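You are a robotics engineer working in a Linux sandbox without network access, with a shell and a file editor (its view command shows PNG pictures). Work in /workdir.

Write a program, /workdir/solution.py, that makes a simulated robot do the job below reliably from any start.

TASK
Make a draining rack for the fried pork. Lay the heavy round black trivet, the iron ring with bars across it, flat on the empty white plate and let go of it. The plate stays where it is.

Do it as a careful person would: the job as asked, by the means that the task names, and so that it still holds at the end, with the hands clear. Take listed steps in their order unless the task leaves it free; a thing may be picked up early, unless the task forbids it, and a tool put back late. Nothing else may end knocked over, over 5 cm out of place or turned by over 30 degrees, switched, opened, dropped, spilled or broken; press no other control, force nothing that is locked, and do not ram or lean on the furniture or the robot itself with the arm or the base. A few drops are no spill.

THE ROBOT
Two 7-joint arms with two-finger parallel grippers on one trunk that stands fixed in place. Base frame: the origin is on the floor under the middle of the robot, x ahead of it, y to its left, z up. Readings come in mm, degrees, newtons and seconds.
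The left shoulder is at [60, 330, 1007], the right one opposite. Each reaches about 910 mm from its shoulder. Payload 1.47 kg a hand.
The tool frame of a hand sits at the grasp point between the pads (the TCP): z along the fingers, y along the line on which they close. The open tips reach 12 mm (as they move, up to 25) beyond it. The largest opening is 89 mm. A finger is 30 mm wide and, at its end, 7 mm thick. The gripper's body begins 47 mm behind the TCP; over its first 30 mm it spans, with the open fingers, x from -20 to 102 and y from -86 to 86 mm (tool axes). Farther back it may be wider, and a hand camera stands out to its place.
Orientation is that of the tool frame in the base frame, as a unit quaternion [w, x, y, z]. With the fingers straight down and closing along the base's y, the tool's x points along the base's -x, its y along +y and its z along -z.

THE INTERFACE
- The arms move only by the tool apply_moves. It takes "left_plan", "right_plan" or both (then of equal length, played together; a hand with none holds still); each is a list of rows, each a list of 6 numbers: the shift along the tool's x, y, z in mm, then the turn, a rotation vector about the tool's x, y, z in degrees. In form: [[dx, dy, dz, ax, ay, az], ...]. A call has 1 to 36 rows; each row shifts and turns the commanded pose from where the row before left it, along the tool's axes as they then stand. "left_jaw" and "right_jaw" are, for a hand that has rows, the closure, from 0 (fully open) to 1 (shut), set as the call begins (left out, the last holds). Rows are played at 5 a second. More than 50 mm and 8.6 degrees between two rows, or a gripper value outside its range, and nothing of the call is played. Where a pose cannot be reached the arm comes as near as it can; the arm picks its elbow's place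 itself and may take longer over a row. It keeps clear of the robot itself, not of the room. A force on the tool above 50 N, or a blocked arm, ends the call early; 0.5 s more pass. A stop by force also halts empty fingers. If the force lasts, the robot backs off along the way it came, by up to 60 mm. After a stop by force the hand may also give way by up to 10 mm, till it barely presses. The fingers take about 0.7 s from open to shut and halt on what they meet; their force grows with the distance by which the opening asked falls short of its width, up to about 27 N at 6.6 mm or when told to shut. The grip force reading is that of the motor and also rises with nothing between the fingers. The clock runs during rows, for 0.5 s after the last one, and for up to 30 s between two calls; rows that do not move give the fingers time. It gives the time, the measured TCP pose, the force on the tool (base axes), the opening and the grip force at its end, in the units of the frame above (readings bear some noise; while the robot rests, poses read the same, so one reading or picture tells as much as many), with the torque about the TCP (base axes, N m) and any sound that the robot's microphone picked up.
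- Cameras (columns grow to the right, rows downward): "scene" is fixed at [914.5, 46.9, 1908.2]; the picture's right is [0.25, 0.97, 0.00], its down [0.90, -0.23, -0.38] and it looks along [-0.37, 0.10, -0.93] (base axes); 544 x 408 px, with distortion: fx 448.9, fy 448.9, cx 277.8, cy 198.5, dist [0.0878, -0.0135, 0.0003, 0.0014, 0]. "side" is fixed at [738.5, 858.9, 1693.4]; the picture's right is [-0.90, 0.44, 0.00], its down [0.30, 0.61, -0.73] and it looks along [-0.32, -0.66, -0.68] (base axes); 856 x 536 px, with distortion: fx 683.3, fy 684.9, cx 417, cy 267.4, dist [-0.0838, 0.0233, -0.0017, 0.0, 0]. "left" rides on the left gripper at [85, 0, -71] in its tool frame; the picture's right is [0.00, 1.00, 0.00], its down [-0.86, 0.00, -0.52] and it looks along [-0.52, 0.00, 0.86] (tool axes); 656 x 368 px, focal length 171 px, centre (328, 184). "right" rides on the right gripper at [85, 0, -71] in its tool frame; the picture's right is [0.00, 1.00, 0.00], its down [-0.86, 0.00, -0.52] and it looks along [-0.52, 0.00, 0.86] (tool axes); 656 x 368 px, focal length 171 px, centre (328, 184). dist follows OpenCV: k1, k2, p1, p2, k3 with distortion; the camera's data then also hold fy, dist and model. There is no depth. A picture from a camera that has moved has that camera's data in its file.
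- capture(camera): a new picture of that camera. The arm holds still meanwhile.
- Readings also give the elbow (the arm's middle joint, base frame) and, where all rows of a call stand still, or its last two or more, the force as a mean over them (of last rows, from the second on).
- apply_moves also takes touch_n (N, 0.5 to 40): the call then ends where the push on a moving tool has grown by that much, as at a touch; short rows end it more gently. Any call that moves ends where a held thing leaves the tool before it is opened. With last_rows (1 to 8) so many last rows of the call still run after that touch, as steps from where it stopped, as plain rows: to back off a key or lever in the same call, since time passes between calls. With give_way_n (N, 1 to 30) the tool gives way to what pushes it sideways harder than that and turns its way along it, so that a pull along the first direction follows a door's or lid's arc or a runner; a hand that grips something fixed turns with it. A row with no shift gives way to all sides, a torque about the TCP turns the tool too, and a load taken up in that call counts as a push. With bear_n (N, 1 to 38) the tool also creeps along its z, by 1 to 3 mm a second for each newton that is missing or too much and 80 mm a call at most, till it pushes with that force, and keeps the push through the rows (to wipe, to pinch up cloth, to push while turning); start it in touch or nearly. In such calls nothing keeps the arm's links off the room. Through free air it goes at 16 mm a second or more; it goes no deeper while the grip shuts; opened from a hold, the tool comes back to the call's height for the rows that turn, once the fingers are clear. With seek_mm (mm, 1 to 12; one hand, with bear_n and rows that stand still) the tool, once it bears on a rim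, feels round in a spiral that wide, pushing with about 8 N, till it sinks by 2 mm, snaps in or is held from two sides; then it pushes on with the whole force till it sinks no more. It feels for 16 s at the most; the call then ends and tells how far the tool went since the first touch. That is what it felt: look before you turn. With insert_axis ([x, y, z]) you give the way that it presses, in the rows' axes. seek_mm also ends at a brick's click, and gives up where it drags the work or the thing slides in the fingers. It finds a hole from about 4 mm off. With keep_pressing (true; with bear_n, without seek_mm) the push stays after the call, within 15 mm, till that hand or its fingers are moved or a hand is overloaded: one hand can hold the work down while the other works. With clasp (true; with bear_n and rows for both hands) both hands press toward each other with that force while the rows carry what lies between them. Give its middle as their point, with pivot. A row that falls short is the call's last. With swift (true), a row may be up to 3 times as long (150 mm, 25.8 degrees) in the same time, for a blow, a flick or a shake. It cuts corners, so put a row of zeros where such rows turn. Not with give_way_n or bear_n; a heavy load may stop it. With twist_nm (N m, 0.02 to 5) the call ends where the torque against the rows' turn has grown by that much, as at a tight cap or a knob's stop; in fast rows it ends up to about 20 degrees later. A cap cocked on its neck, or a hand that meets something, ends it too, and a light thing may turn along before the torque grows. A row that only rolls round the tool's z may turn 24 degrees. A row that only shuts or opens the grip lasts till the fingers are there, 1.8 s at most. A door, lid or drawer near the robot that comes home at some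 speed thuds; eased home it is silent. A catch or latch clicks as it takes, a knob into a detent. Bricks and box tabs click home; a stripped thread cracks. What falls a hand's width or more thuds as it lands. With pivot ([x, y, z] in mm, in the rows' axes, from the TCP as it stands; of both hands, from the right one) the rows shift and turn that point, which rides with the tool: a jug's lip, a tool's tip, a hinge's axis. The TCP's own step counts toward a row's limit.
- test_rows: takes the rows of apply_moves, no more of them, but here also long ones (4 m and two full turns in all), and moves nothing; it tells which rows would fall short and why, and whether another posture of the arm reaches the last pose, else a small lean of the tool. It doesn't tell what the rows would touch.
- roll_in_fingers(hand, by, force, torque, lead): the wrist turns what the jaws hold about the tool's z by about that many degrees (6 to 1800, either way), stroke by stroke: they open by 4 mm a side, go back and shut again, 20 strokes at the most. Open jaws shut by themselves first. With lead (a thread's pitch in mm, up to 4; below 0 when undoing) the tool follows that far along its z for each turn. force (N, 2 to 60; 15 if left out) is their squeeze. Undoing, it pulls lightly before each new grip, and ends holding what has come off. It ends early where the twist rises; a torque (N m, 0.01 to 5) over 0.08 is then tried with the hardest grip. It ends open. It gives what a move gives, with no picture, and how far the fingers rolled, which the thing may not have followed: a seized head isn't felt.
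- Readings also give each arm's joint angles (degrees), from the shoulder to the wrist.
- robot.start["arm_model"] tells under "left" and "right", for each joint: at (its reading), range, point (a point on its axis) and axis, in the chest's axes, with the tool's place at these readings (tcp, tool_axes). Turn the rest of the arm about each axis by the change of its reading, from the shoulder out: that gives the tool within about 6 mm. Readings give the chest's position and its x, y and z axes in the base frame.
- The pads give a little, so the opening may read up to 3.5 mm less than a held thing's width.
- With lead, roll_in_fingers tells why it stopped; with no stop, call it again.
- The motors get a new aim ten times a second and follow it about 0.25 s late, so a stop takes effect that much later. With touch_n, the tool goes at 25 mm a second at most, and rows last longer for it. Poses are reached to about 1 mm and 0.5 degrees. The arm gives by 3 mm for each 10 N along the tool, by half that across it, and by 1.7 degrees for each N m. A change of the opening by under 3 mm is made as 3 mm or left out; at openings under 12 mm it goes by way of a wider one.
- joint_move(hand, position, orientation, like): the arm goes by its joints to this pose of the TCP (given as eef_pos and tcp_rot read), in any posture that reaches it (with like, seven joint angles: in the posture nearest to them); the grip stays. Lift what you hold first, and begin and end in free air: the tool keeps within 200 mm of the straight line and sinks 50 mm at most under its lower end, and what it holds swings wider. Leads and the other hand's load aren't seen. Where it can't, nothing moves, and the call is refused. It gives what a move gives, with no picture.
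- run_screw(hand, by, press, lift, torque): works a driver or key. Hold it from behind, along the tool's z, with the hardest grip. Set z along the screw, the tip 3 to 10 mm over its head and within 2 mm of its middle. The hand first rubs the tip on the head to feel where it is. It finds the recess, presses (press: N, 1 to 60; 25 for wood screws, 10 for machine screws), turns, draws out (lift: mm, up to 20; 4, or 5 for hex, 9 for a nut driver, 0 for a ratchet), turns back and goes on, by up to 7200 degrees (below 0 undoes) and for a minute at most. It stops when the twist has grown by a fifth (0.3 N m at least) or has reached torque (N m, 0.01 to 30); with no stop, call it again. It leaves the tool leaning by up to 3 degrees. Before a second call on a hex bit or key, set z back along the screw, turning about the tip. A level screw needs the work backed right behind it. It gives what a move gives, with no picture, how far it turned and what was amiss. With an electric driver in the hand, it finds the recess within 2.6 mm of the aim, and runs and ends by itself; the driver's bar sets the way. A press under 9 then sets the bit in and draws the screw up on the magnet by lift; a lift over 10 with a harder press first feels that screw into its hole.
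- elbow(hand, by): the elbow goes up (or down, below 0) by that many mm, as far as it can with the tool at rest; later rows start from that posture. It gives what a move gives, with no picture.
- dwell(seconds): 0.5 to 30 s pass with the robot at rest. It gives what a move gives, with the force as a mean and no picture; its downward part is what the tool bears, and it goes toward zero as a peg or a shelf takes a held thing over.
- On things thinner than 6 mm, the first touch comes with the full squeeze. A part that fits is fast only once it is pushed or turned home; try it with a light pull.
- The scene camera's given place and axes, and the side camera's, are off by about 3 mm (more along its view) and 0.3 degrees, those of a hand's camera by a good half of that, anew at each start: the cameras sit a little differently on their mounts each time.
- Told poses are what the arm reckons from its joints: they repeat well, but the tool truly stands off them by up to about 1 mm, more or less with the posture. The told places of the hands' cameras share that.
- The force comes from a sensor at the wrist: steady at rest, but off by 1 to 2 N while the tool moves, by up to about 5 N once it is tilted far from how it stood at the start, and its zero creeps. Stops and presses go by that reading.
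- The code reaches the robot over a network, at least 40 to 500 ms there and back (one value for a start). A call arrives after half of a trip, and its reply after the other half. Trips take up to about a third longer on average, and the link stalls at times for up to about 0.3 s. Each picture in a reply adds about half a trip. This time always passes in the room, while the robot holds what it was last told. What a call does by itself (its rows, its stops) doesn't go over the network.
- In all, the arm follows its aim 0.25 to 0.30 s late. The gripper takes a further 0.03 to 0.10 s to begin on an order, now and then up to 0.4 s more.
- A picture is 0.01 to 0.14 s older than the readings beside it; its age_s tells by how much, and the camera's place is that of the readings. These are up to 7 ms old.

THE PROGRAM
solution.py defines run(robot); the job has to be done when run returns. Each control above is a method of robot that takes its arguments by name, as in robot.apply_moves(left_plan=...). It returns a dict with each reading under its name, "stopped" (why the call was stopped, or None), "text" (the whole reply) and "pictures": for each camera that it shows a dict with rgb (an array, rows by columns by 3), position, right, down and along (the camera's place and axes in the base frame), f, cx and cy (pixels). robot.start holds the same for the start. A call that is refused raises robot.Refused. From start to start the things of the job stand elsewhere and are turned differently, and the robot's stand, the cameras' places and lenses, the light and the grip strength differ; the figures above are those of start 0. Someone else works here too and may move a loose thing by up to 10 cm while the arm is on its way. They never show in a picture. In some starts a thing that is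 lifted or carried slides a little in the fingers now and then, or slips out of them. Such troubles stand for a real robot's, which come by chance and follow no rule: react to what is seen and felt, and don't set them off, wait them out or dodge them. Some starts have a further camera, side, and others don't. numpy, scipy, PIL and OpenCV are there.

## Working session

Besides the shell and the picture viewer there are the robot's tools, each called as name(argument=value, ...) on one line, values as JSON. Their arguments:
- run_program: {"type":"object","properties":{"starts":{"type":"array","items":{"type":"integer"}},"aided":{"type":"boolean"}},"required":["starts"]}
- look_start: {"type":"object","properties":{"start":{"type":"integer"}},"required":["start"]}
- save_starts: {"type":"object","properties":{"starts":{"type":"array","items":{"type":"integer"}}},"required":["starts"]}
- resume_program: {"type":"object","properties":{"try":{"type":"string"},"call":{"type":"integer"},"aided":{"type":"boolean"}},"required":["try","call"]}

Start 0 reads:
time: 0.0
left_eef_pos: [317.8, 636.7, 1094.0]
left_tcp_rot: [0.0, 0.0, 1.0, 0.0]
left_wrist_force: [0.0, 0.0, 0.0]
left_moment: [0.0, 0.0, 0.0]
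left_finger_gap: 88.8
left_gripper_force: 0.1
left_joint angles: [-49.1, -14.9, -0.8, 111.6, -0.2, 83.4, 130.2]
left_elbow: [43.1, 312.1, 1303.9]
right_eef_pos: [371.1, -124.6, 1132.3]
right_tcp_rot: [0.0, 0.0, 1.0, 0.0]
right_wrist_force: [0.0, 0.0, 0.0]
right_moment: [0.0, 0.0, 0.0]
right_finger_gap: 88.8
right_gripper_force: 0.1
right_joint angles: [55.8, -20.1, -17.5, 108.8, -5.9, 90.4, -140.7]
right_elbow: [43.1, -383.0, 1299.0]
chest position: [0.2, -0.1, 1006.7]
chest axes: [[1.0, -0.0002, 0.0], [0.0002, 1.0, 0.0], [0.0, 0.0, 1.0]]
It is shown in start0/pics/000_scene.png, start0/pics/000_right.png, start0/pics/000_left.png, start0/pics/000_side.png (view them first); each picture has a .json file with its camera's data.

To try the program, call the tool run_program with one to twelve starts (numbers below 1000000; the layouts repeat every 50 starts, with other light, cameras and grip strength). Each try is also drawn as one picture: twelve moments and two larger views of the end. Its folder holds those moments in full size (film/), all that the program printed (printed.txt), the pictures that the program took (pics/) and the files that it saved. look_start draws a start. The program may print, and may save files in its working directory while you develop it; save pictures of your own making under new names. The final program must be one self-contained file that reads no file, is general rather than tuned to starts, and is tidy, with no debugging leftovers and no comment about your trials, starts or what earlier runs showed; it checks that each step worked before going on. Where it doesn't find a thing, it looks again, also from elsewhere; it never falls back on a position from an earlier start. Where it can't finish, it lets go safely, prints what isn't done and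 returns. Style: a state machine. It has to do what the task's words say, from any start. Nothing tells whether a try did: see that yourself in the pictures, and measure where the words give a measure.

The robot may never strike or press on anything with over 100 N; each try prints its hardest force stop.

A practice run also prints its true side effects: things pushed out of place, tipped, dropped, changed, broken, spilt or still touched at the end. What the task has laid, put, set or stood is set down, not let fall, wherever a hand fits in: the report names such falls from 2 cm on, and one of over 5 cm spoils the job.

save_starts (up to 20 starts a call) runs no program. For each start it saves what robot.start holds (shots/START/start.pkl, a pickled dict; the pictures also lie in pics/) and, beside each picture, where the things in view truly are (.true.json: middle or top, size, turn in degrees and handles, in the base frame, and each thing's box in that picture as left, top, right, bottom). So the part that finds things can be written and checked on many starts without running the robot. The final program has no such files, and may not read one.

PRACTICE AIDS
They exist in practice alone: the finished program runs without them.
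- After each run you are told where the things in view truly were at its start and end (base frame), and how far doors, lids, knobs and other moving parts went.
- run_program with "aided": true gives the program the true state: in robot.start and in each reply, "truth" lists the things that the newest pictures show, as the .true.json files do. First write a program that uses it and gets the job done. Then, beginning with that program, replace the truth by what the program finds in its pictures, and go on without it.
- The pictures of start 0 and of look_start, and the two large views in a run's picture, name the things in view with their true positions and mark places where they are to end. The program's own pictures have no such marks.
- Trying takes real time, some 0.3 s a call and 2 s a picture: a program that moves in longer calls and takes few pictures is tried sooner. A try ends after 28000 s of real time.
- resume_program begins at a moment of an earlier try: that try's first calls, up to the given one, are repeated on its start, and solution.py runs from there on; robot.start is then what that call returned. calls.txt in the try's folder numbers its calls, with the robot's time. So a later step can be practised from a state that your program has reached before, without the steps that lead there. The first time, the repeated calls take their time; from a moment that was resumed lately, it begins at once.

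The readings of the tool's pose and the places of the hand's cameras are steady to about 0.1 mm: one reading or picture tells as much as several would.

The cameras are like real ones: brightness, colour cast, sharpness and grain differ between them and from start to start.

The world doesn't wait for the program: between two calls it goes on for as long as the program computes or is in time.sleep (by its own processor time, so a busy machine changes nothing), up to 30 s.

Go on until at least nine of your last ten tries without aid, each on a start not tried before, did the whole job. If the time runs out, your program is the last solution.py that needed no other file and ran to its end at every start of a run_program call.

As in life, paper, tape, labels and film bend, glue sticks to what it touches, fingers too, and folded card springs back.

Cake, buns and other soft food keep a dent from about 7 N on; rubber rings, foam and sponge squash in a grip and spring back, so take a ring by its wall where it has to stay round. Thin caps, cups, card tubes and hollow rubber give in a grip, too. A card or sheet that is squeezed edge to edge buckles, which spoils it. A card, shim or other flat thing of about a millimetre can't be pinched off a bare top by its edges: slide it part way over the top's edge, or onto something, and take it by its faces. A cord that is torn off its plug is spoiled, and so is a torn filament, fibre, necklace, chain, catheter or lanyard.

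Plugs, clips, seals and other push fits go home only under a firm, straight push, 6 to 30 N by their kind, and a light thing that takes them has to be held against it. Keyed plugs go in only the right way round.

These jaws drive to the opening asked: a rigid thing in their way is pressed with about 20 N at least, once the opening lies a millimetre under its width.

```bash
cd /workdir; ls -laR . | head -50; cat start0/pics/*.json
```

```text
.:
total 16
drwxr-xr-x  4 agent agent 4096 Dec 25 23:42 .
drwxr-xr-x 22 root  root  4096 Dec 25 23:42 ..
drwxr-xr-x  2 agent agent 4096 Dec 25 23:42 pics
drwxr-xr-x  3 agent agent 4096 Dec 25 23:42 start0

./pics:
total 8
drwxr-xr-x 2 agent agent 4096 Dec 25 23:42 .
drwxr-xr-x 4 agent agent 4096 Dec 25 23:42 ..

./start0:
total 12
drwxr-xr-x 3 agent agent 4096 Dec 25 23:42 .
drwxr-xr-x 4 agent agent 4096 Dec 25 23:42 ..
drwxr-xr-x 2 agent agent 4096 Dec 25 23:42 pics

./start0/pics:
total 1484
drwxr-xr-x 2 agent agent   4096 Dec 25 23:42 .
drwxr-xr-x 3 agent agent   4096 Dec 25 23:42 ..
-rw-r--r-- 1 agent agent    195 Jan  1  1970 000_left.json
-rw-r--r-- 1 agent agent 286722 Jan  1  1970 000_left.png
-rw-r--r-- 1 agent agent    194 Jan  1  1970 000_right.json
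-rw-r--r-- 1 agent agent 292942 Jan  1  1970 000_right.png
-rw-r--r-- 1 agent agent    272 Jan  1  1970 000_scene.json
-rw-r--r-- 1 agent agent 300965 Jan  1  1970 000_scene.png
-rw-r--r-- 1 agent agent    272 Jan  1  1970 000_side.json
-rw-r--r-- 1 agent agent 602494 Jan  1  1970 000_side.png
{"position": [232.4, 637.5, 1164.6], "right": [0.0005, 1.0, -0.0004], "down": [0.8567, -0.0003, 0.5159], "along": [0.5159, -0.0006, -0.8567], "f": 170.8, "cx": 328.0, "cy": 184.0, "age_s": 0.033}{"position": [286.1, -123.7, 1201.9], "right": [-0.0007, 1.0, 0.0002], "down": [0.8567, 0.0004, 0.5158], "along": [0.5158, 0.0005, -0.8567], "f": 170.8, "cx": 328.0, "cy": 184.0, "age_s": 0.021}{"position": [914.5, 46.9, 1908.2], "right": [0.2522, 0.9677, 0.0], "down": [0.8959, -0.2335, -0.3778], "along": [-0.3656, 0.0953, -0.9259], "f": 448.9, "cx": 277.8, "cy": 198.5, "fy": 448.9, "dist": [0.0878, -0.0135, 0.0003, 0.0014, 0], "model": "radial", "age_s": 0.064}{"position": [738.5, 858.9, 1693.4], "right": [-0.8993, 0.4373, 0.0], "down": [0.2973, 0.6114, -0.7333], "along": [-0.3207, -0.6595, -0.6799], "f": 683.3, "cx": 417.0, "cy": 267.4, "fy": 684.9, "dist": [-0.0838, 0.0233, -0.0017, 0.0, 0], "model": "radial", "age_s": 0.072}
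```

View /workdir/start0/pics/000_scene.png

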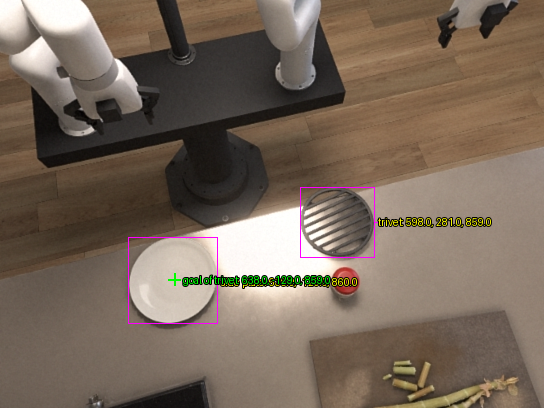

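View /workdir/start0/pics/000_side.png

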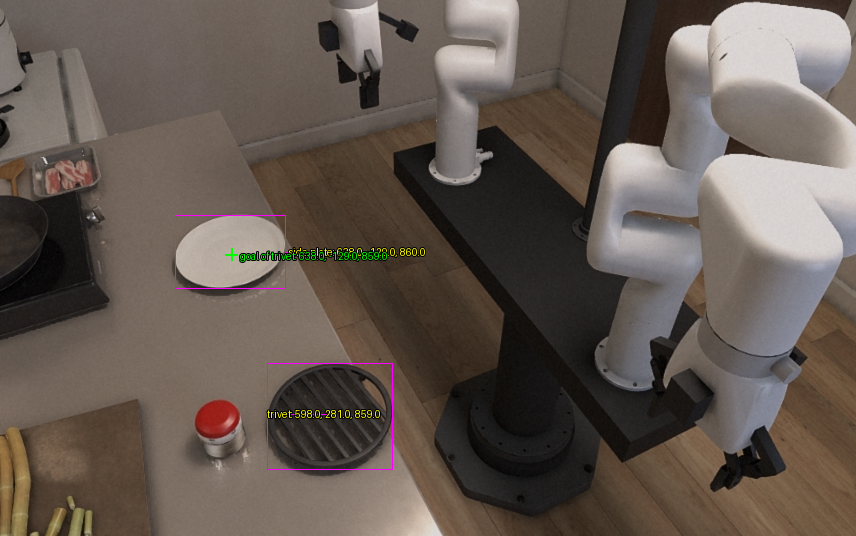

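View /workdir/start0/pics/000_left.png

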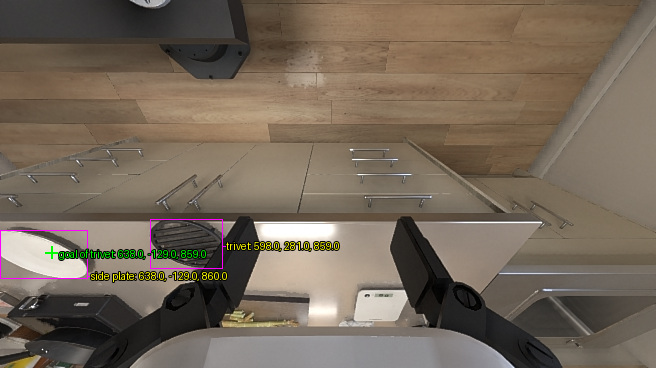

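View /workdir/start0/pics/000_right.png

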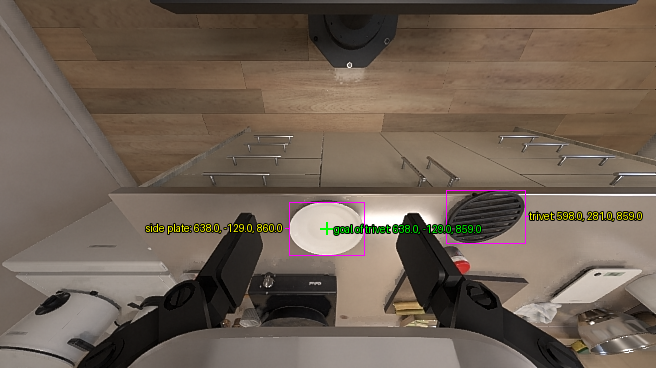

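save_starts(starts=[0,1,2,3,4,5,6,7,8,9,10,11,12,13,14,15,16,17,18,19])

```text
shots/0: start.pkl, pics/000_scene.true.json, pics/000_right.true.json, pics/000_left.true.json, pics/000_side.true.json
shots/1: start.pkl, pics/000_scene.true.json, pics/000_right.true.json, pics/000_left.true.json, pics/000_side.true.json
shots/2: start.pkl, pics/000_scene.true.json, pics/000_right.true.json, pics/000_left.true.json, pics/000_side.true.json
shots/3: start.pkl, pics/000_scene.true.json, pics/000_right.true.json, pics/000_left.true.json, pics/000_side.true.json
shots/4: start.pkl, pics/000_scene.true.json, pics/000_right.true.json, pics/000_left.true.json, pics/000_side.true.json
shots/5: start.pkl, pics/000_scene.true.json, pics/000_right.true.json, pics/000_left.true.json, pics/000_side.true.json
shots/6: start.pkl, pics/000_scene.true.json, pics/000_right.true.json, pics/000_left.true.json, pics/000_side.true.json
shots/7: start.pkl, pics/000_scene.true.json, pics/000_right.true.json, pics/000_left.true.json, pics/000_side.true.json
shots/8: start.pkl, pics/000_scene.true.json, pics/000_right.true.json, pics/000_left.true.json, pics/000_side.true.json
shots/9: start.pkl, pics/000_scene.true.json, pics/000_right.true.json, pics/000_left.true.json, pics/000_side.true.json
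shots/10: start.pkl, pics/000_scene.true.json, pics/000_right.true.json, pics/000_left.true.json, pics/000_side.true.json
shots/11: start.pkl, pics/000_scene.true.json, pics/000_right.true.json, pics/000_left.true.json, pics/000_side.true.json
shots/12: start.pkl, pics/000_scene.true.json, pics/000_right.true.json, pics/000_left.true.json, pics/000_side.true.json
shots/13: start.pkl, pics/000_scene.true.json, pics/000_right.true.json, pics/000_left.true.json, pics/000_side.true.json
shots/14: start.pkl, pics/000_scene.true.json, pics/000_right.true.json, pics/000_left.true.json, pics/000_side.true.json
shots/15: start.pkl, pics/000_scene.true.json, pics/000_right.true.json, pics/000_left.true.json, pics/000_side.true.json
shots/16: start.pkl, pics/000_scene.true.json, pics/000_right.true.json, pics/000_left.true.json, pics/000_side.true.json
shots/17: start.pkl, pics/000_scene.true.json, pics/000_right.true.json, pics/000_left.true.json, pics/000_side.true.json
shots/18: start.pkl, pics/000_scene.true.json, pics/000_right.true.json, pics/000_left.true.json, pics/000_side.true.json
shots/19: start.pkl, pics/000_scene.true.json, pics/000_right.true.json, pics/000_left.true.json, pics/000_side.true.json
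```

```bash
cd /workdir; ls shots/0 shots/0/pics; cat shots/0/pics/000_scene.true.json; echo; cat shots/1/pics/000_scene.true.json; python3 -c "
import pickle
d=pickle.load(open('shots/0/start.pkl','rb'))
for k,v in d.items():
    if k!='pictures': print(k,v)
for k,v in d['pictures'].items(): print(k,{a:(b if a!='rgb' else b.shape) for a,b in v.items()})
"; nproc; python3 -c "import cv2,scipy,numpy;print(cv2.__version__,scipy.__version__,numpy.__version__)"; pip list 2>/dev/null
```

```text
shots/0:
pics
start.pkl

shots/0/pics:
000_left.json
000_left.png
000_left.true.json
000_right.json
000_right.png
000_right.true.json
000_scene.json
000_scene.png
000_scene.true.json
000_side.json
000_side.png
000_side.true.json
{"time_s": 0.0, "things": [{"name": "trivet", "centre": [598.0, 281.0, 859.0], "size": [180.0, 180.0, 18.0], "yaw": 101.0, "tilt": 0, "foot_top_z": [850.0, 868.0], "box": [300, 187, 374, 257]}, {"name": "side plate", "centre": [638.0, -129.0, 860.0], "size": [200.0, 197.0, 20.0], "yaw": -40.0, "tilt": 0, "foot_top_z": [850.0, 870.0], "box": [128, 237, 217, 323]}]}
{"time_s": 0.0, "things": [{"name": "trivet", "centre": [650.0, 194.0, 859.0], "size": [180.0, 180.0, 18.0], "yaw": -105.0, "tilt": 0, "foot_top_z": [850.0, 868.0], "box": [115, 194, 222, 298]}, {"name": "side plate", "centre": [673.0, -116.0, 860.0], "size": [200.0, 197.0, 20.0], "yaw": -73.0, "tilt": 0, "foot_top_z": [850.0, 870.0], "box": [266, 103, 377, 207]}, {"name": "dial", "centre": [800.0, 250.0, 898.0], "moves": "turns", "axis": [0.0, 0.0, -1.0], "pivot": [800.0, 250.0, 889.0], "now": 0.0, "shut_open": [0.0, 355.0], "box": [79, 161, 119, 199]}, {"name": "kitchen timer", "centre": [800.0, 250.0, 867.0], "size": [62.0, 62.0, 34.0], "yaw": -90.0, "tilt": 0, "foot_top_z": [850.0, 884.0], "box":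 [90, 173, 124, 204]}]}stopped None
text time: 0.0
left_eef_pos: [317.8, 636.7, 1094.0]
left_tcp_rot: [0.0, 0.0, 1.0, 0.0]
left_wrist_force: [0.0, 0.0, 0.0]
left_moment: [0.0, 0.0, 0.0]
left_finger_gap: 88.8
left_gripper_force: 0.1
left_joint angles: [-49.1, -14.9, -0.8, 111.6, -0.2, 83.4, 130.2]
left_elbow: [43.1, 312.1, 1303.9]
right_eef_pos: [371.1, -124.6, 1132.3]
right_tcp_rot: [0.0, 0.0, 1.0, 0.0]
right_wrist_force: [0.0, 0.0, 0.0]
right_moment: [0.0, 0.0, 0.0]
right_finger_gap: 88.8
right_gripper_force: 0.1
right_joint angles: [55.8, -20.1, -17.5, 108.8, -5.9, 90.4, -140.7]
right_elbow: [43.1, -383.0, 1299.0]
chest position: [0.2, -0.1, 1006.7]
chest axes: [[1.0, -0.0002, 0.0], [0.0002, 1.0, 0.0], [0.0, 0.0, 1.0]]
time 0.0
left_eef_pos [317.8, 636.7, 1094.0]
left_tcp_rot [0.0, 0.0, 1.0, 0.0]
left_wrist_force [0.0, 0.0, 0.0]
left_moment [0.0, 0.0, 0.0]
left_finger_gap 88.8
left_gripper_force 0.1
left_joint angles [-49.1, -14.9, -0.8, 111.6, -0.2, 83.4, 130.2]
left_elbow [43.1, 312.1, 1303.9]
right_eef_pos [371.1, -124.6, 1132.3]
right_tcp_rot [0.0, 0.0, 1.0, 0.0]
right_wrist_force [0.0, 0.0, 0.0]
right_moment [0.0, 0.0, 0.0]
right_finger_gap 88.8
right_gripper_force 0.1
right_joint angles [55.8, -20.1, -17.5, 108.8, -5.9, 90.4, -140.7]
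right_elbow [43.1, -383.0, 1299.0]
chest position [0.2, -0.1, 1006.7]
chest axes [[1.0, -0.0002, 0.0], [0.0002, 1.0, 0.0], [0.0, 0.0, 1.0]]
arm_model {'left': {'at': [-49.07, -14.9, -0.78, 111.55, -0.2, 83.38, 130.17], 'range': [[-175.0, 175.0], [-116.0, 118.0], [-175.0, 175.0], [-3.0, 181.0], [-175.0, 175.0], [-95.0, 178.0], [-175.0, 175.0]], 'point': [[60.0, 330.0, 0.0], [60.0, 330.0, 0.0], [10.6, 273.1, 283.1], [43.3, 311.9, 296.6], [268.5, 578.8, 333.9], [268.5, 578.8, 333.9], [317.5, 636.8, 236.9]], 'axis': [[0.0, 0.0, -1.0], [-0.7555, 0.6552, 0.0], [0.1685, 0.1943, -0.9664], [-0.7641, 0.6451, -0.0035], [-0.6411, -0.7587, 0.1159], [-0.7638, 0.6454, -0.0001], [0.0003, 0.0005, 1.0]], 'slides': [False, False, False, False, False, False, False], 'tcp': [317.5, 636.7, 87.1], 'tool_axes': [[-1.0, 0.0005, 0.0003], [0.0005, 1.0, -0.0005], [-0.0003, -0.0005, -1.0]]}, 'right': {'at': [55.81, -20.1, -17.45, 108.79, -5.89, 90.45, -140.7], 'range': [[-175.0, 175.0], [-116.0, 118.0], [-175.0, 175.0], [-3.0, 181.0], [-175.0, 175.0], [-95.0, 178.0], [-175.0, 175.0]], 'point': [[60.0, -330.0, 0.0], [60.0, -330.0, 0.0], [3.4, -413.3, 275.2], [42.9, -383.2, 292.4], [312.4, -172.8, 372.1], [312.4, -172.8, 372.1], [371.2, -124.6, 275.1]], 'axis': [[0.0, 0.0, 1.0], [-0.8272, 0.5619, 0.0], [-0.1931, -0.2843, 0.9391], [-0.6309, 0.769, 0.1031], [0.7736, 0.6336, 0.0078], [-0.6336, 0.7736, 0.0005], [-0.0003, 0.0004, -1.0]], 'slides': [False, False, False, False, False, False, False], 'tcp': [371.1, -124.5, 125.3], 'tool_axes': [[-1.0, -0.0003, 0.0003], [-0.0003, 1.0, 0.0004], [-0.0003, 0.0004, -1.0]]}}
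scene {'position': array([ 914.5,   46.9, 1908.2]), 'right': array([0.2522, 0.9677, 0.    ]), 'down': array([ 0.8959, -0.2335, -0.3778]), 'along': array([-0.3656,  0.0953, -0.9259]), 'f': 448.9, 'cx': 277.8, 'cy': 198.5, 'fy': 448.9, 'dist': array([ 0.0878, -0.0135,  0.0003,  0.0014,  0.    ]), 'model': 'radial', 'age_s': 0.064, 'rgb': (408, 544, 3)}
right {'position': array([ 286.1, -123.7, 1201.9]), 'right': array([-7.e-04,  1.e+00,  2.e-04]), 'down': array([8.567e-01, 4.000e-04, 5.158e-01]), 'along': array([ 5.158e-01,  5.000e-04, -8.567e-01]), 'f': 170.8, 'cx': 328.0, 'cy': 184.0, 'age_s': 0.021, 'rgb': (368, 656, 3)}
left {'position': array([ 232.4,  637.5, 1164.6]), 'right': array([ 5.e-04,  1.e+00, -4.e-04]), 'down': array([ 8.567e-01, -3.000e-04,  5.159e-01]), 'along': array([ 5.159e-01, -6.000e-04, -8.567e-01]), 'f': 170.8, 'cx': 328.0, 'cy': 184.0, 'age_s': 0.033, 'rgb': (368, 656, 3)}
side {'position': array([ 738.5,  858.9, 1693.4]), 'right': array([-0.8993,  0.4373,  0.    ]), 'down': array([ 0.2973,  0.6114, -0.7333]), 'along': array([-0.3207, -0.6595, -0.6799]), 'f': 683.3, 'cx': 417.0, 'cy': 267.4, 'fy': 684.9, 'dist': array([-0.0838,  0.0233, -0.0017,  0.    ,  0.    ]), 'model': 'radial', 'age_s': 0.072, 'rgb': (536, 856, 3)}
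2
4.12.0 1.16.1 2.3.5
```

save_starts(starts=[20,21,22,23,24,25,26,27,28,29,30,31,32,33,34,35,36,37,38,39])

```text
shots/20: start.pkl, pics/000_scene.true.json, pics/000_right.true.json, pics/000_left.true.json, pics/000_side.true.json
shots/21: start.pkl, pics/000_scene.true.json, pics/000_right.true.json, pics/000_left.true.json, pics/000_side.true.json
shots/22: start.pkl, pics/000_scene.true.json, pics/000_right.true.json, pics/000_left.true.json, pics/000_side.true.json
shots/23: start.pkl, pics/000_scene.true.json, pics/000_right.true.json, pics/000_left.true.json, pics/000_side.true.json
shots/24: start.pkl, pics/000_scene.true.json, pics/000_right.true.json, pics/000_left.true.json, pics/000_side.true.json
shots/25: start.pkl, pics/000_scene.true.json, pics/000_right.true.json, pics/000_left.true.json, pics/000_side.true.json
shots/26: start.pkl, pics/000_scene.true.json, pics/000_right.true.json, pics/000_left.true.json, pics/000_side.true.json
shots/27: start.pkl, pics/000_scene.true.json, pics/000_right.true.json, pics/000_left.true.json, pics/000_side.true.json
shots/28: start.pkl, pics/000_scene.true.json, pics/000_right.true.json, pics/000_left.true.json, pics/000_side.true.json
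shots/29: start.pkl, pics/000_scene.true.json, pics/000_right.true.json, pics/000_left.true.json, pics/000_side.true.json
shots/30: start.pkl, pics/000_scene.true.json, pics/000_right.true.json, pics/000_left.true.json, pics/000_side.true.json
shots/31: start.pkl, pics/000_scene.true.json, pics/000_right.true.json, pics/000_left.true.json, pics/000_side.true.json
shots/32: start.pkl, pics/000_scene.true.json, pics/000_right.true.json, pics/000_left.true.json, pics/000_side.true.json
shots/33: start.pkl, pics/000_scene.true.json, pics/000_right.true.json, pics/000_left.true.json, pics/000_side.true.json
shots/34: start.pkl, pics/000_scene.true.json, pics/000_right.true.json, pics/000_left.true.json, pics/000_side.true.json
shots/35: start.pkl, pics/000_scene.true.json, pics/000_right.true.json, pics/000_left.true.json, pics/000_side.true.json
shots/36: start.pkl, pics/000_scene.true.json, pics/000_right.true.json, pics/000_left.true.json, pics/000_side.true.json
shots/37: start.pkl, pics/000_scene.true.json, pics/000_right.true.json, pics/000_left.true.json, pics/000_side.true.json
shots/38: start.pkl, pics/000_scene.true.json, pics/000_right.true.json, pics/000_left.true.json, pics/000_side.true.json
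shots/39: start.pkl, pics/000_scene.true.json, pics/000_right.true.json, pics/000_left.true.json, pics/000_side.true.json
```

```bash
cd /workdir; cat > tools.py <<'E'
import pickle, json, numpy as np, cv2, glob, os
def load(s): return pickle.load(open(f'shots/{s}/start.pkl','rb'))
def truth(s):
    t={}
    for f in glob.glob(f'shots/{s}/pics/*.true.json'):
        for th in json.load(open(f))['things']: t[th['name']]=th
    return t
def starts(): return sorted(int(x) for x in os.listdir('shots'))
def sheet(ims,cols,w,h,name):
    rows=(len(ims)+cols-1)//cols
    S=np.zeros((rows*h,cols*w,3),np.uint8)
    for i,(lab,im) in enumerate(ims):
        k=min(w/im.shape[1],h/im.shape[0])
        im=cv2.resize(im,None,fx=k,fy=k,interpolation=cv2.INTER_AREA if k<1 else cv2.INTER_CUBIC)[:h,:w].copy()
        cv2.putText(im,str(lab),(4,18),0,0.6,(255,255,0),2)
        S[i//cols*h:i//cols*h+im.shape[0],i%cols*w:i%cols*w+im.shape[1]]=im
    cv2.imwrite(name,S[...,::-1])
E
python3 -c "
from tools import *
for s in starts():
    d=load(s);t=truth(s)
    print(s,[ (k,v['rgb'].shape[:2]) for k,v in d['pictures'].items() if k in('scene','side','left')],d['pictures']['scene']['position'],d['chest position'],d['left_eef_pos'],d['right_eef_pos'])
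    print('    ',[(k,v['centre'],v.get('size'),v.get('yaw')) for k,v in t.items()])
S=starts()
sheet([(s,load(s)['pictures']['scene']['rgb']) for s in S[:20]],4,480,360,'sheet1.png')
sheet([(s,load(s)['pictures']['scene']['rgb']) for s in S[20:40]],4,480,360,'sheet2.png')
"
```

```text
0 [('scene', (408, 544)), ('left', (368, 656)), ('side', (536, 856))] [ 914.5   46.9 1908.2] [0.2, -0.1, 1006.7] [317.8, 636.7, 1094.0] [371.1, -124.6, 1132.3]
     [('trivet', [598.0, 281.0, 859.0], [180.0, 180.0, 18.0], 101.0), ('side plate', [638.0, -129.0, 860.0], [200.0, 197.0, 20.0], -40.0)]
1 [('scene', (408, 544)), ('left', (368, 656)), ('side', (536, 856))] [ 371.7  123.4 1790.5] [-0.0, 0.0, 1006.9] [418.1, 198.9, 1068.9] [429.8, -170.6, 1063.8]
     [('trivet', [650.0, 194.0, 859.0], [180.0, 180.0, 18.0], -105.0), ('side plate', [673.0, -116.0, 860.0], [200.0, 197.0, 20.0], -73.0), ('dial', [800.0, 250.0, 898.0], None, None), ('kitchen timer', [800.0, 250.0, 867.0], [62.0, 62.0, 34.0], -90.0)]
2 [('scene', (408, 544)), ('left', (368, 656)), ('side', (536, 856))] [ 844.8  -93.2 1952.5] [-0.0, 0.1, 1007.0] [395.4, 548.9, 1103.4] [382.9, -259.0, 1123.0]
     [('trivet', [721.0, 46.0, 859.0], [180.0, 180.0, 18.0], 75.0), ('side plate', [705.0, -292.0, 860.0], [200.0, 197.0, 20.0], 176.0)]
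3 [('scene', (408, 544)), ('left', (368, 656)), ('side', (536, 856))] [ 819.1 -103.5 1821.5] [0.1, -0.1, 1007.1] [373.8, 116.1, 1129.3] [332.7, -206.4, 1131.4]
     [('trivet', [620.0, 42.0, 859.0], [180.0, 180.0, 18.0], 120.0), ('side plate', [718.0, -241.0, 860.0], [200.0, 197.0, 20.0], 104.0)]
4 [('scene', (408, 544)), ('left', (368, 656)), ('side', (536, 856))] [ 755.9  -16.2 2029.7] [-0.1, 0.1, 1006.8] [335.2, 621.4, 1127.9] [380.6, -93.1, 1119.8]
     [('trivet', [657.0, 367.0, 859.0], [180.0, 180.0, 18.0], -124.0), ('side plate', [684.0, -283.0, 860.0], [200.0, 197.0, 20.0], 27.0)]
5 [('scene', (408, 544)), ('left', (368, 656)), ('side', (536, 856))] [ 813.1 -260.7 1815.6] [-0.0, 0.0, 1007.0] [378.9, 99.3, 1114.8] [398.7, -235.5, 1048.6]
     [('trivet', [709.0, 8.0, 859.0], [180.0, 180.0, 18.0], 164.0), ('side plate', [688.0, -316.0, 860.0], [200.0, 197.0, 20.0], -115.0)]
6 [('scene', (408, 544)), ('left', (368, 656)), ('side', (536, 856))] [ 801.    91.3 1934. ] [-0.1, -0.0, 1006.9] [302.3, 648.9, 1121.3] [379.6, -94.6, 1155.9]
     [('trivet', [712.0, 263.0, 859.0], [180.0, 180.0, 18.0], -56.0), ('side plate', [736.0, -11.0, 860.0], [200.0, 197.0, 20.0], 150.0)]
7 [('scene', (408, 544)), ('left', (368, 656)), ('side', (536, 856))] [ 667.8 -120.3 1839.1] [-0.1, 0.0, 1006.9] [375.1, 112.1, 1151.6] [374.1, -272.2, 1091.9]
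     [('trivet', [668.0, 48.0, 859.0], [180.0, 180.0, 18.0], 87.0), ('side plate', [717.0, -277.0, 860.0], [200.0, 197.0, 20.0], -10.0)]
8 [('scene', (408, 544)), ('left', (368, 656)), ('side', (536, 856))] [ 731.4   70.4 1993. ] [-0.2, -0.0, 1007.1] [351.7, 604.5, 1064.2] [362.4, -148.5, 1106.7]
     [('trivet', [649.0, 188.0, 859.0], [180.0, 180.0, 18.0], -90.0), ('side plate', [750.0, -181.0, 860.0], [200.0, 197.0, 20.0], -76.0)]
9 [('scene', (408, 544)), ('left', (368, 656)), ('side', (536, 856))] [ 437.6 -179.4 1831.4] [0.1, -0.1, 1006.9] [384.8, 73.4, 1138.5] [318.0, -228.8, 1150.7]
     [('trivet', [657.0, -40.0, 859.0], [180.0, 180.0, 18.0], 130.0), ('side plate', [726.0, -285.0, 860.0], [200.0, 197.0, 20.0], -84.0)]
10 [('scene', (408, 544)), ('left', (368, 656)), ('side', (536, 856))] [ 864.3  -83.6 1820.7] [-0.0, -0.1, 1007.0] [432.6, 164.4, 1055.0] [355.2, -164.5, 1089.1]
     [('trivet', [755.0, 109.0, 859.0], [180.0, 180.0, 18.0], 87.0), ('side plate', [717.0, -266.0, 860.0], [200.0, 197.0, 20.0], -169.0), ('dial', [800.0, 250.0, 898.0], None, None), ('kitchen timer', [800.0, 250.0, 867.0], [62.0, 62.0, 34.0], -90.0)]
11 [('scene', (408, 544)), ('left', (368, 656)), ('side', (536, 856))] [ 650.5  432.2 1723.5] [0.1, 0.1, 1006.9] [316.3, 231.1, 1156.2] [387.2, -56.8, 1073.7]
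     [('trivet', [596.0, 272.0, 859.0], [180.0, 180.0, 18.0], -101.0), ('side plate', [604.0, 42.0, 860.0], [200.0, 197.0, 20.0], 180.0)]
12 [('scene', (408, 544)), ('left', (368, 656)), ('side', (536, 856))] [ 937.1  -86.5 1840.3] [0.0, -0.0, 1007.0] [499.5, 386.9, 1057.8] [378.0, -102.6, 1103.7]
     [('trivet', [652.0, 359.0, 859.0], [180.0, 180.0, 18.0], 106.0), ('side plate', [753.0, -94.0, 860.0], [200.0, 197.0, 20.0], -150.0), ('dial', [800.0, 300.0, 898.0], None, None), ('kitchen timer', [800.0, 300.0, 867.0], [62.0, 62.0, 34.0], -90.0)]
13 [('scene', (408, 544)), ('left', (368, 656)), ('side', (536, 856))] [ 788.   440.3 1932.5] [0.1, 0.0, 1007.0] [330.1, 625.8, 1140.4] [376.5, -107.0, 1151.9]
     [('trivet', [653.0, 233.0, 859.0], [180.0, 180.0, 18.0], 155.0), ('side plate', [684.0, -125.0, 860.0], [200.0, 197.0, 20.0], 45.0)]
14 [('scene', (408, 544)), ('left', (368, 656)), ('side', (536, 856))] [ 913.9   94.9 1986.4] [0.1, -0.0, 1007.0] [447.3, 671.1, 1025.8] [356.3, -162.4, 1103.1]
     [('trivet', [604.0, 192.0, 859.0], [180.0, 180.0, 18.0], -149.0), ('side plate', [690.0, -228.0, 860.0], [200.0, 197.0, 20.0], -71.0)]
15 [('scene', (408, 544)), ('left', (368, 656)), ('side', (536, 856))] [ 623.9 -105.6 1919.6] [-0.2, -0.0, 1007.0] [448.2, 269.6, 1061.9] [425.7, -182.5, 1065.5]
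     [('trivet', [641.0, 289.0, 859.0], [180.0, 180.0, 18.0], 0.0), ('side plate', [743.0, -221.0, 860.0], [200.0, 197.0, 20.0], -58.0), ('dial', [800.0, 200.0, 898.0], None, None), ('kitchen timer', [800.0, 200.0, 867.0], [62.0, 62.0, 34.0], -90.0)]
16 [('scene', (408, 544)), ('left', (368, 656)), ('side', (536, 856))] [ 261.4   57.8 1985.3] [0.0, 0.0, 1007.0] [463.7, 651.7, 1114.0] [333.9, -204.4, 1131.5]
     [('trivet', [603.0, 135.0, 859.0], [180.0, 180.0, 18.0], -155.0), ('side plate', [667.0, -232.0, 860.0], [200.0, 197.0, 20.0], 72.0)]
17 [('scene', (408, 544)), ('left', (368, 656)), ('side', (536, 856))] [ 769.9   85.7 1821.8] [-0.1, 0.0, 1007.0] [361.2, 151.8, 1119.9] [347.9, -178.8, 1102.3]
     [('trivet', [711.0, 113.0, 859.0], [180.0, 180.0, 18.0], -133.0), ('side plate', [758.0, -129.0, 860.0], [200.0, 197.0, 20.0], 174.0)]
18 [('scene', (408, 544)), ('left', (368, 656)), ('side', (536, 856))] [ 885.1   52.6 1976.9] [-0.2, -0.0, 1006.8] [444.8, 674.1, 1025.7] [358.3, -157.7, 1127.4]
     [('trivet', [646.0, 145.0, 859.0], [180.0, 180.0, 18.0], 11.0), ('side plate', [695.0, -172.0, 860.0], [200.0, 197.0, 20.0], 144.0)]
19 [('scene', (408, 544)), ('left', (368, 656)), ('side', (536, 856))] [ 779.3  -40.5 1967.8] [-0.1, -0.1, 1006.8] [385.2, 563.3, 1082.7] [401.6, -230.3, 1051.6]
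     [('trivet', [657.0, 71.0, 859.0], [180.0, 180.0, 18.0], -133.0), ('side plate', [689.0, -245.0, 860.0], [200.0, 197.0, 20.0], 73.0)]
20 [('scene', (408, 544)), ('left', (368, 656)), ('side', (536, 856))] [ 883.6  346.3 1914.2] [0.1, 0.0, 1006.9] [335.5, 620.8, 1120.4] [368.5, -133.2, 1133.6]
     [('trivet', [660.0, 198.0, 859.0], [180.0, 180.0, 18.0], 138.0), ('side plate', [724.0, -109.0, 860.0], [200.0, 197.0, 20.0], 98.0)]
21 [('scene', (408, 544)), ('left', (368, 656)), ('side', (536, 856))] [ 960.2   79.8 1908.3] [-0.0, 0.0, 1006.9] [410.4, 523.3, 1155.7] [409.6, -361.5, 1055.5]
     [('trivet', [660.0, -41.0, 859.0], [180.0, 180.0, 18.0], 147.0), ('side plate', [656.0, -290.0, 860.0], [200.0, 197.0, 20.0], -175.0)]
22 [('scene', (408, 544)), ('left', (368, 656)), ('side', (536, 856))] [ 764.1  267.8 1998.7] [0.2, -0.1, 1006.9] [329.8, 625.8, 1105.6] [371.1, -123.3, 1078.3]
     [('trivet', [639.0, 292.0, 859.0], [180.0, 180.0, 18.0], 93.0), ('side plate', [705.0, -184.0, 860.0], [200.0, 197.0, 20.0], -138.0)]
23 [('scene', (408, 544)), ('left', (368, 656)), ('side', (536, 856))] [ 915.  -132.1 1769.2] [-0.2, 0.0, 1007.1] [519.9, 72.8, 1129.5] [370.5, -277.3, 1070.8]
     [('trivet', [722.0, -38.0, 859.0], [180.0, 180.0, 18.0], -87.0), ('side plate', [667.0, -333.0, 860.0], [200.0, 197.0, 20.0], 46.0), ('dial', [750.0, 250.0, 898.0], None, None), ('kitchen timer', [750.0, 250.0, 867.0], [62.0, 62.0, 34.0], -90.0)]
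24 [('scene', (408, 544)), ('left', (368, 656)), ('side', (536, 856))] [ 848.6  199.3 2045.6] [0.0, 0.0, 1007.0] [445.8, 673.4, 1026.6] [357.1, -160.1, 1134.0]
     [('trivet', [661.0, 240.0, 859.0], [180.0, 180.0, 18.0], 45.0), ('side plate', [758.0, -271.0, 860.0], [200.0, 197.0, 20.0], -75.0)]
25 [('scene', (408, 544)), ('left', (368, 656)), ('side', (536, 856))] [ 777.1    7.4 1805.9] [-0.1, 0.1, 1007.0] [354.3, 168.2, 1147.5] [409.1, -216.0, 1095.3]
     [('trivet', [596.0, 136.0, 859.0], [180.0, 180.0, 18.0], 174.0), ('side plate', [676.0, -150.0, 860.0], [200.0, 197.0, 20.0], 17.0)]
26 [('scene', (408, 544)), ('left', (368, 656)), ('side', (536, 856))] [ 851.3  -84.9 1915.6] [-0.0, 0.1, 1007.0] [313.5, 640.1, 1123.3] [378.0, -102.3, 1141.5]
     [('trivet', [704.0, 289.0, 859.0], [180.0, 180.0, 18.0], -83.0), ('side plate', [727.0, -94.0, 860.0], [200.0, 197.0, 20.0], 59.0)]
27 [('scene', (408, 544)), ('left', (368, 656)), ('side', (536, 856))] [ 947.4  223.1 1999.4] [-0.1, -0.1, 1007.0] [379.2, 572.4, 1067.8] [389.2, -250.2, 1071.3]
     [('trivet', [704.0, 172.0, 859.0], [180.0, 180.0, 18.0], 154.0), ('side plate', [771.0, -320.0, 860.0], [200.0, 197.0, 20.0], 122.0)]
28 [('scene', (408, 544)), ('left', (368, 656)), ('side', (536, 856))] [ 845.    39.  1836.9] [0.2, -0.0, 1006.8] [341.9, 191.3, 1135.8] [364.1, -144.6, 1108.5]
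     [('trivet', [610.0, 222.0, 859.0], [180.0, 180.0, 18.0], -65.0), ('side plate', [686.0, -148.0, 860.0], [200.0, 197.0, 20.0], -114.0)]
29 [('scene', (408, 544)), ('left', (368, 656)), ('side', (536, 856))] [ 714.6  -29.4 1932.6] [0.0, -0.1, 1007.0] [314.8, 638.9, 1077.1] [442.1, -137.1, 1063.1]
     [('trivet', [657.0, 236.0, 859.0], [180.0, 180.0, 18.0], 131.0), ('side plate', [695.0, -59.0, 860.0], [200.0, 197.0, 20.0], 42.0)]
30 [('scene', (408, 544)), ('left', (368, 656)), ('side', (536, 856))] [ 702.5  447.6 1827.1] [-0.1, -0.0, 1007.2] [354.3, 297.8, 1095.0] [385.3, -70.3, 1114.3]
     [('trivet', [696.0, 388.0, 859.0], [180.0, 180.0, 18.0], 102.0), ('side plate', [720.0, 30.0, 860.0], [200.0, 197.0, 20.0], 164.0)]
31 [('scene', (408, 544)), ('left', (368, 656)), ('side', (536, 856))] [ 747.5   -6.  1991.8] [-0.0, 0.0, 1007.0] [333.9, 621.5, 1151.4] [377.6, -103.4, 1071.8]
     [('trivet', [646.0, 253.0, 859.0], [180.0, 180.0, 18.0], -103.0), ('side plate', [740.0, -158.0, 860.0], [200.0, 197.0, 20.0], 141.0)]
32 [('scene', (408, 544)), ('left', (368, 656)), ('side', (536, 856))] [ 831.7   76.6 1782.8] [0.0, -0.0, 1007.1] [371.2, 124.4, 1153.6] [410.8, -214.3, 1073.1]
     [('trivet', [644.0, 86.0, 859.0], [180.0, 180.0, 18.0], 101.0), ('side plate', [678.0, -209.0, 860.0], [200.0, 197.0, 20.0], -112.0)]
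33 [('scene', (408, 544)), ('left', (368, 656)), ('side', (536, 856))] [ 843.3   52.9 1825.6] [0.0, 0.1, 1007.0] [384.0, 257.3, 1079.7] [372.9, -120.2, 1074.1]
     [('trivet', [611.0, 273.0, 859.0], [180.0, 180.0, 18.0], 65.0), ('side plate', [701.0, -99.0, 860.0], [200.0, 197.0, 20.0], 172.0), ('dial', [750.0, 300.0, 898.0], None, None), ('kitchen timer', [750.0, 300.0, 867.0], [62.0, 62.0, 34.0], -90.0)]
34 [('scene', (408, 544)), ('left', (368, 656)), ('side', (536, 856))] [ 756.6  251.4 1808.2] [-0.1, 0.0, 1007.0] [372.8, 119.3, 1152.1] [411.2, -212.4, 1078.9]
     [('trivet', [639.0, 160.0, 859.0], [180.0, 180.0, 18.0], 86.0), ('side plate', [742.0, -204.0, 860.0], [200.0, 197.0, 20.0], 164.0)]
35 [('scene', (408, 544)), ('left', (368, 656)), ('side', (536, 856))] [ 829.1   69.4 1828.4] [0.0, -0.0, 1007.1] [419.2, 302.2, 1046.5] [376.4, -108.2, 1080.0]
     [('trivet', [706.0, 285.0, 859.0], [180.0, 180.0, 18.0], -59.0), ('side plate', [749.0, -18.0, 860.0], [200.0, 197.0, 20.0], -77.0)]
36 [('scene', (408, 544)), ('left', (368, 656)), ('side', (536, 856))] [ 771.2 -141.9 1818. ] [-0.0, -0.1, 1007.0] [369.3, 129.2, 1072.3] [386.9, -252.5, 1110.2]
     [('trivet', [698.0, 56.0, 859.0], [180.0, 180.0, 18.0], -5.0), ('side plate', [696.0, -254.0, 860.0], [200.0, 197.0, 20.0], -164.0)]
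37 [('scene', (408, 544)), ('left', (368, 656)), ('side', (536, 856))] [ 793.5  107.7 1876.7] [0.1, -0.2, 1007.0] [354.5, 166.7, 1111.0] [407.5, -220.8, 1046.9]
     [('trivet', [711.0, 172.0, 859.0], [180.0, 180.0, 18.0], 136.0), ('side plate', [732.0, -233.0, 860.0], [200.0, 197.0, 20.0], 121.0)]
38 [('scene', (408, 544)), ('left', (368, 656)), ('side', (536, 856))] [ 561.5  -40.9 2072.8] [-0.1, 0.1, 1007.0] [466.3, 648.8, 1128.4] [357.6, -160.3, 1104.8]
     [('trivet', [703.0, 179.0, 859.0], [180.0, 180.0, 18.0], -158.0), ('side plate', [745.0, -302.0, 860.0], [200.0, 197.0, 20.0], -52.0)]
39 [('scene', (408, 544)), ('left', (368, 656)), ('side', (536, 856))] [ 877.9  174.3 2034.2] [-0.2, -0.1, 1007.1] [358.8, 597.1, 1100.0] [402.1, -229.4, 1099.5]
     [('trivet', [714.0, 275.0, 859.0], [180.0, 180.0, 18.0], -42.0), ('side plate', [766.0, -304.0, 860.0], [200.0, 197.0, 20.0], 48.0)]
```

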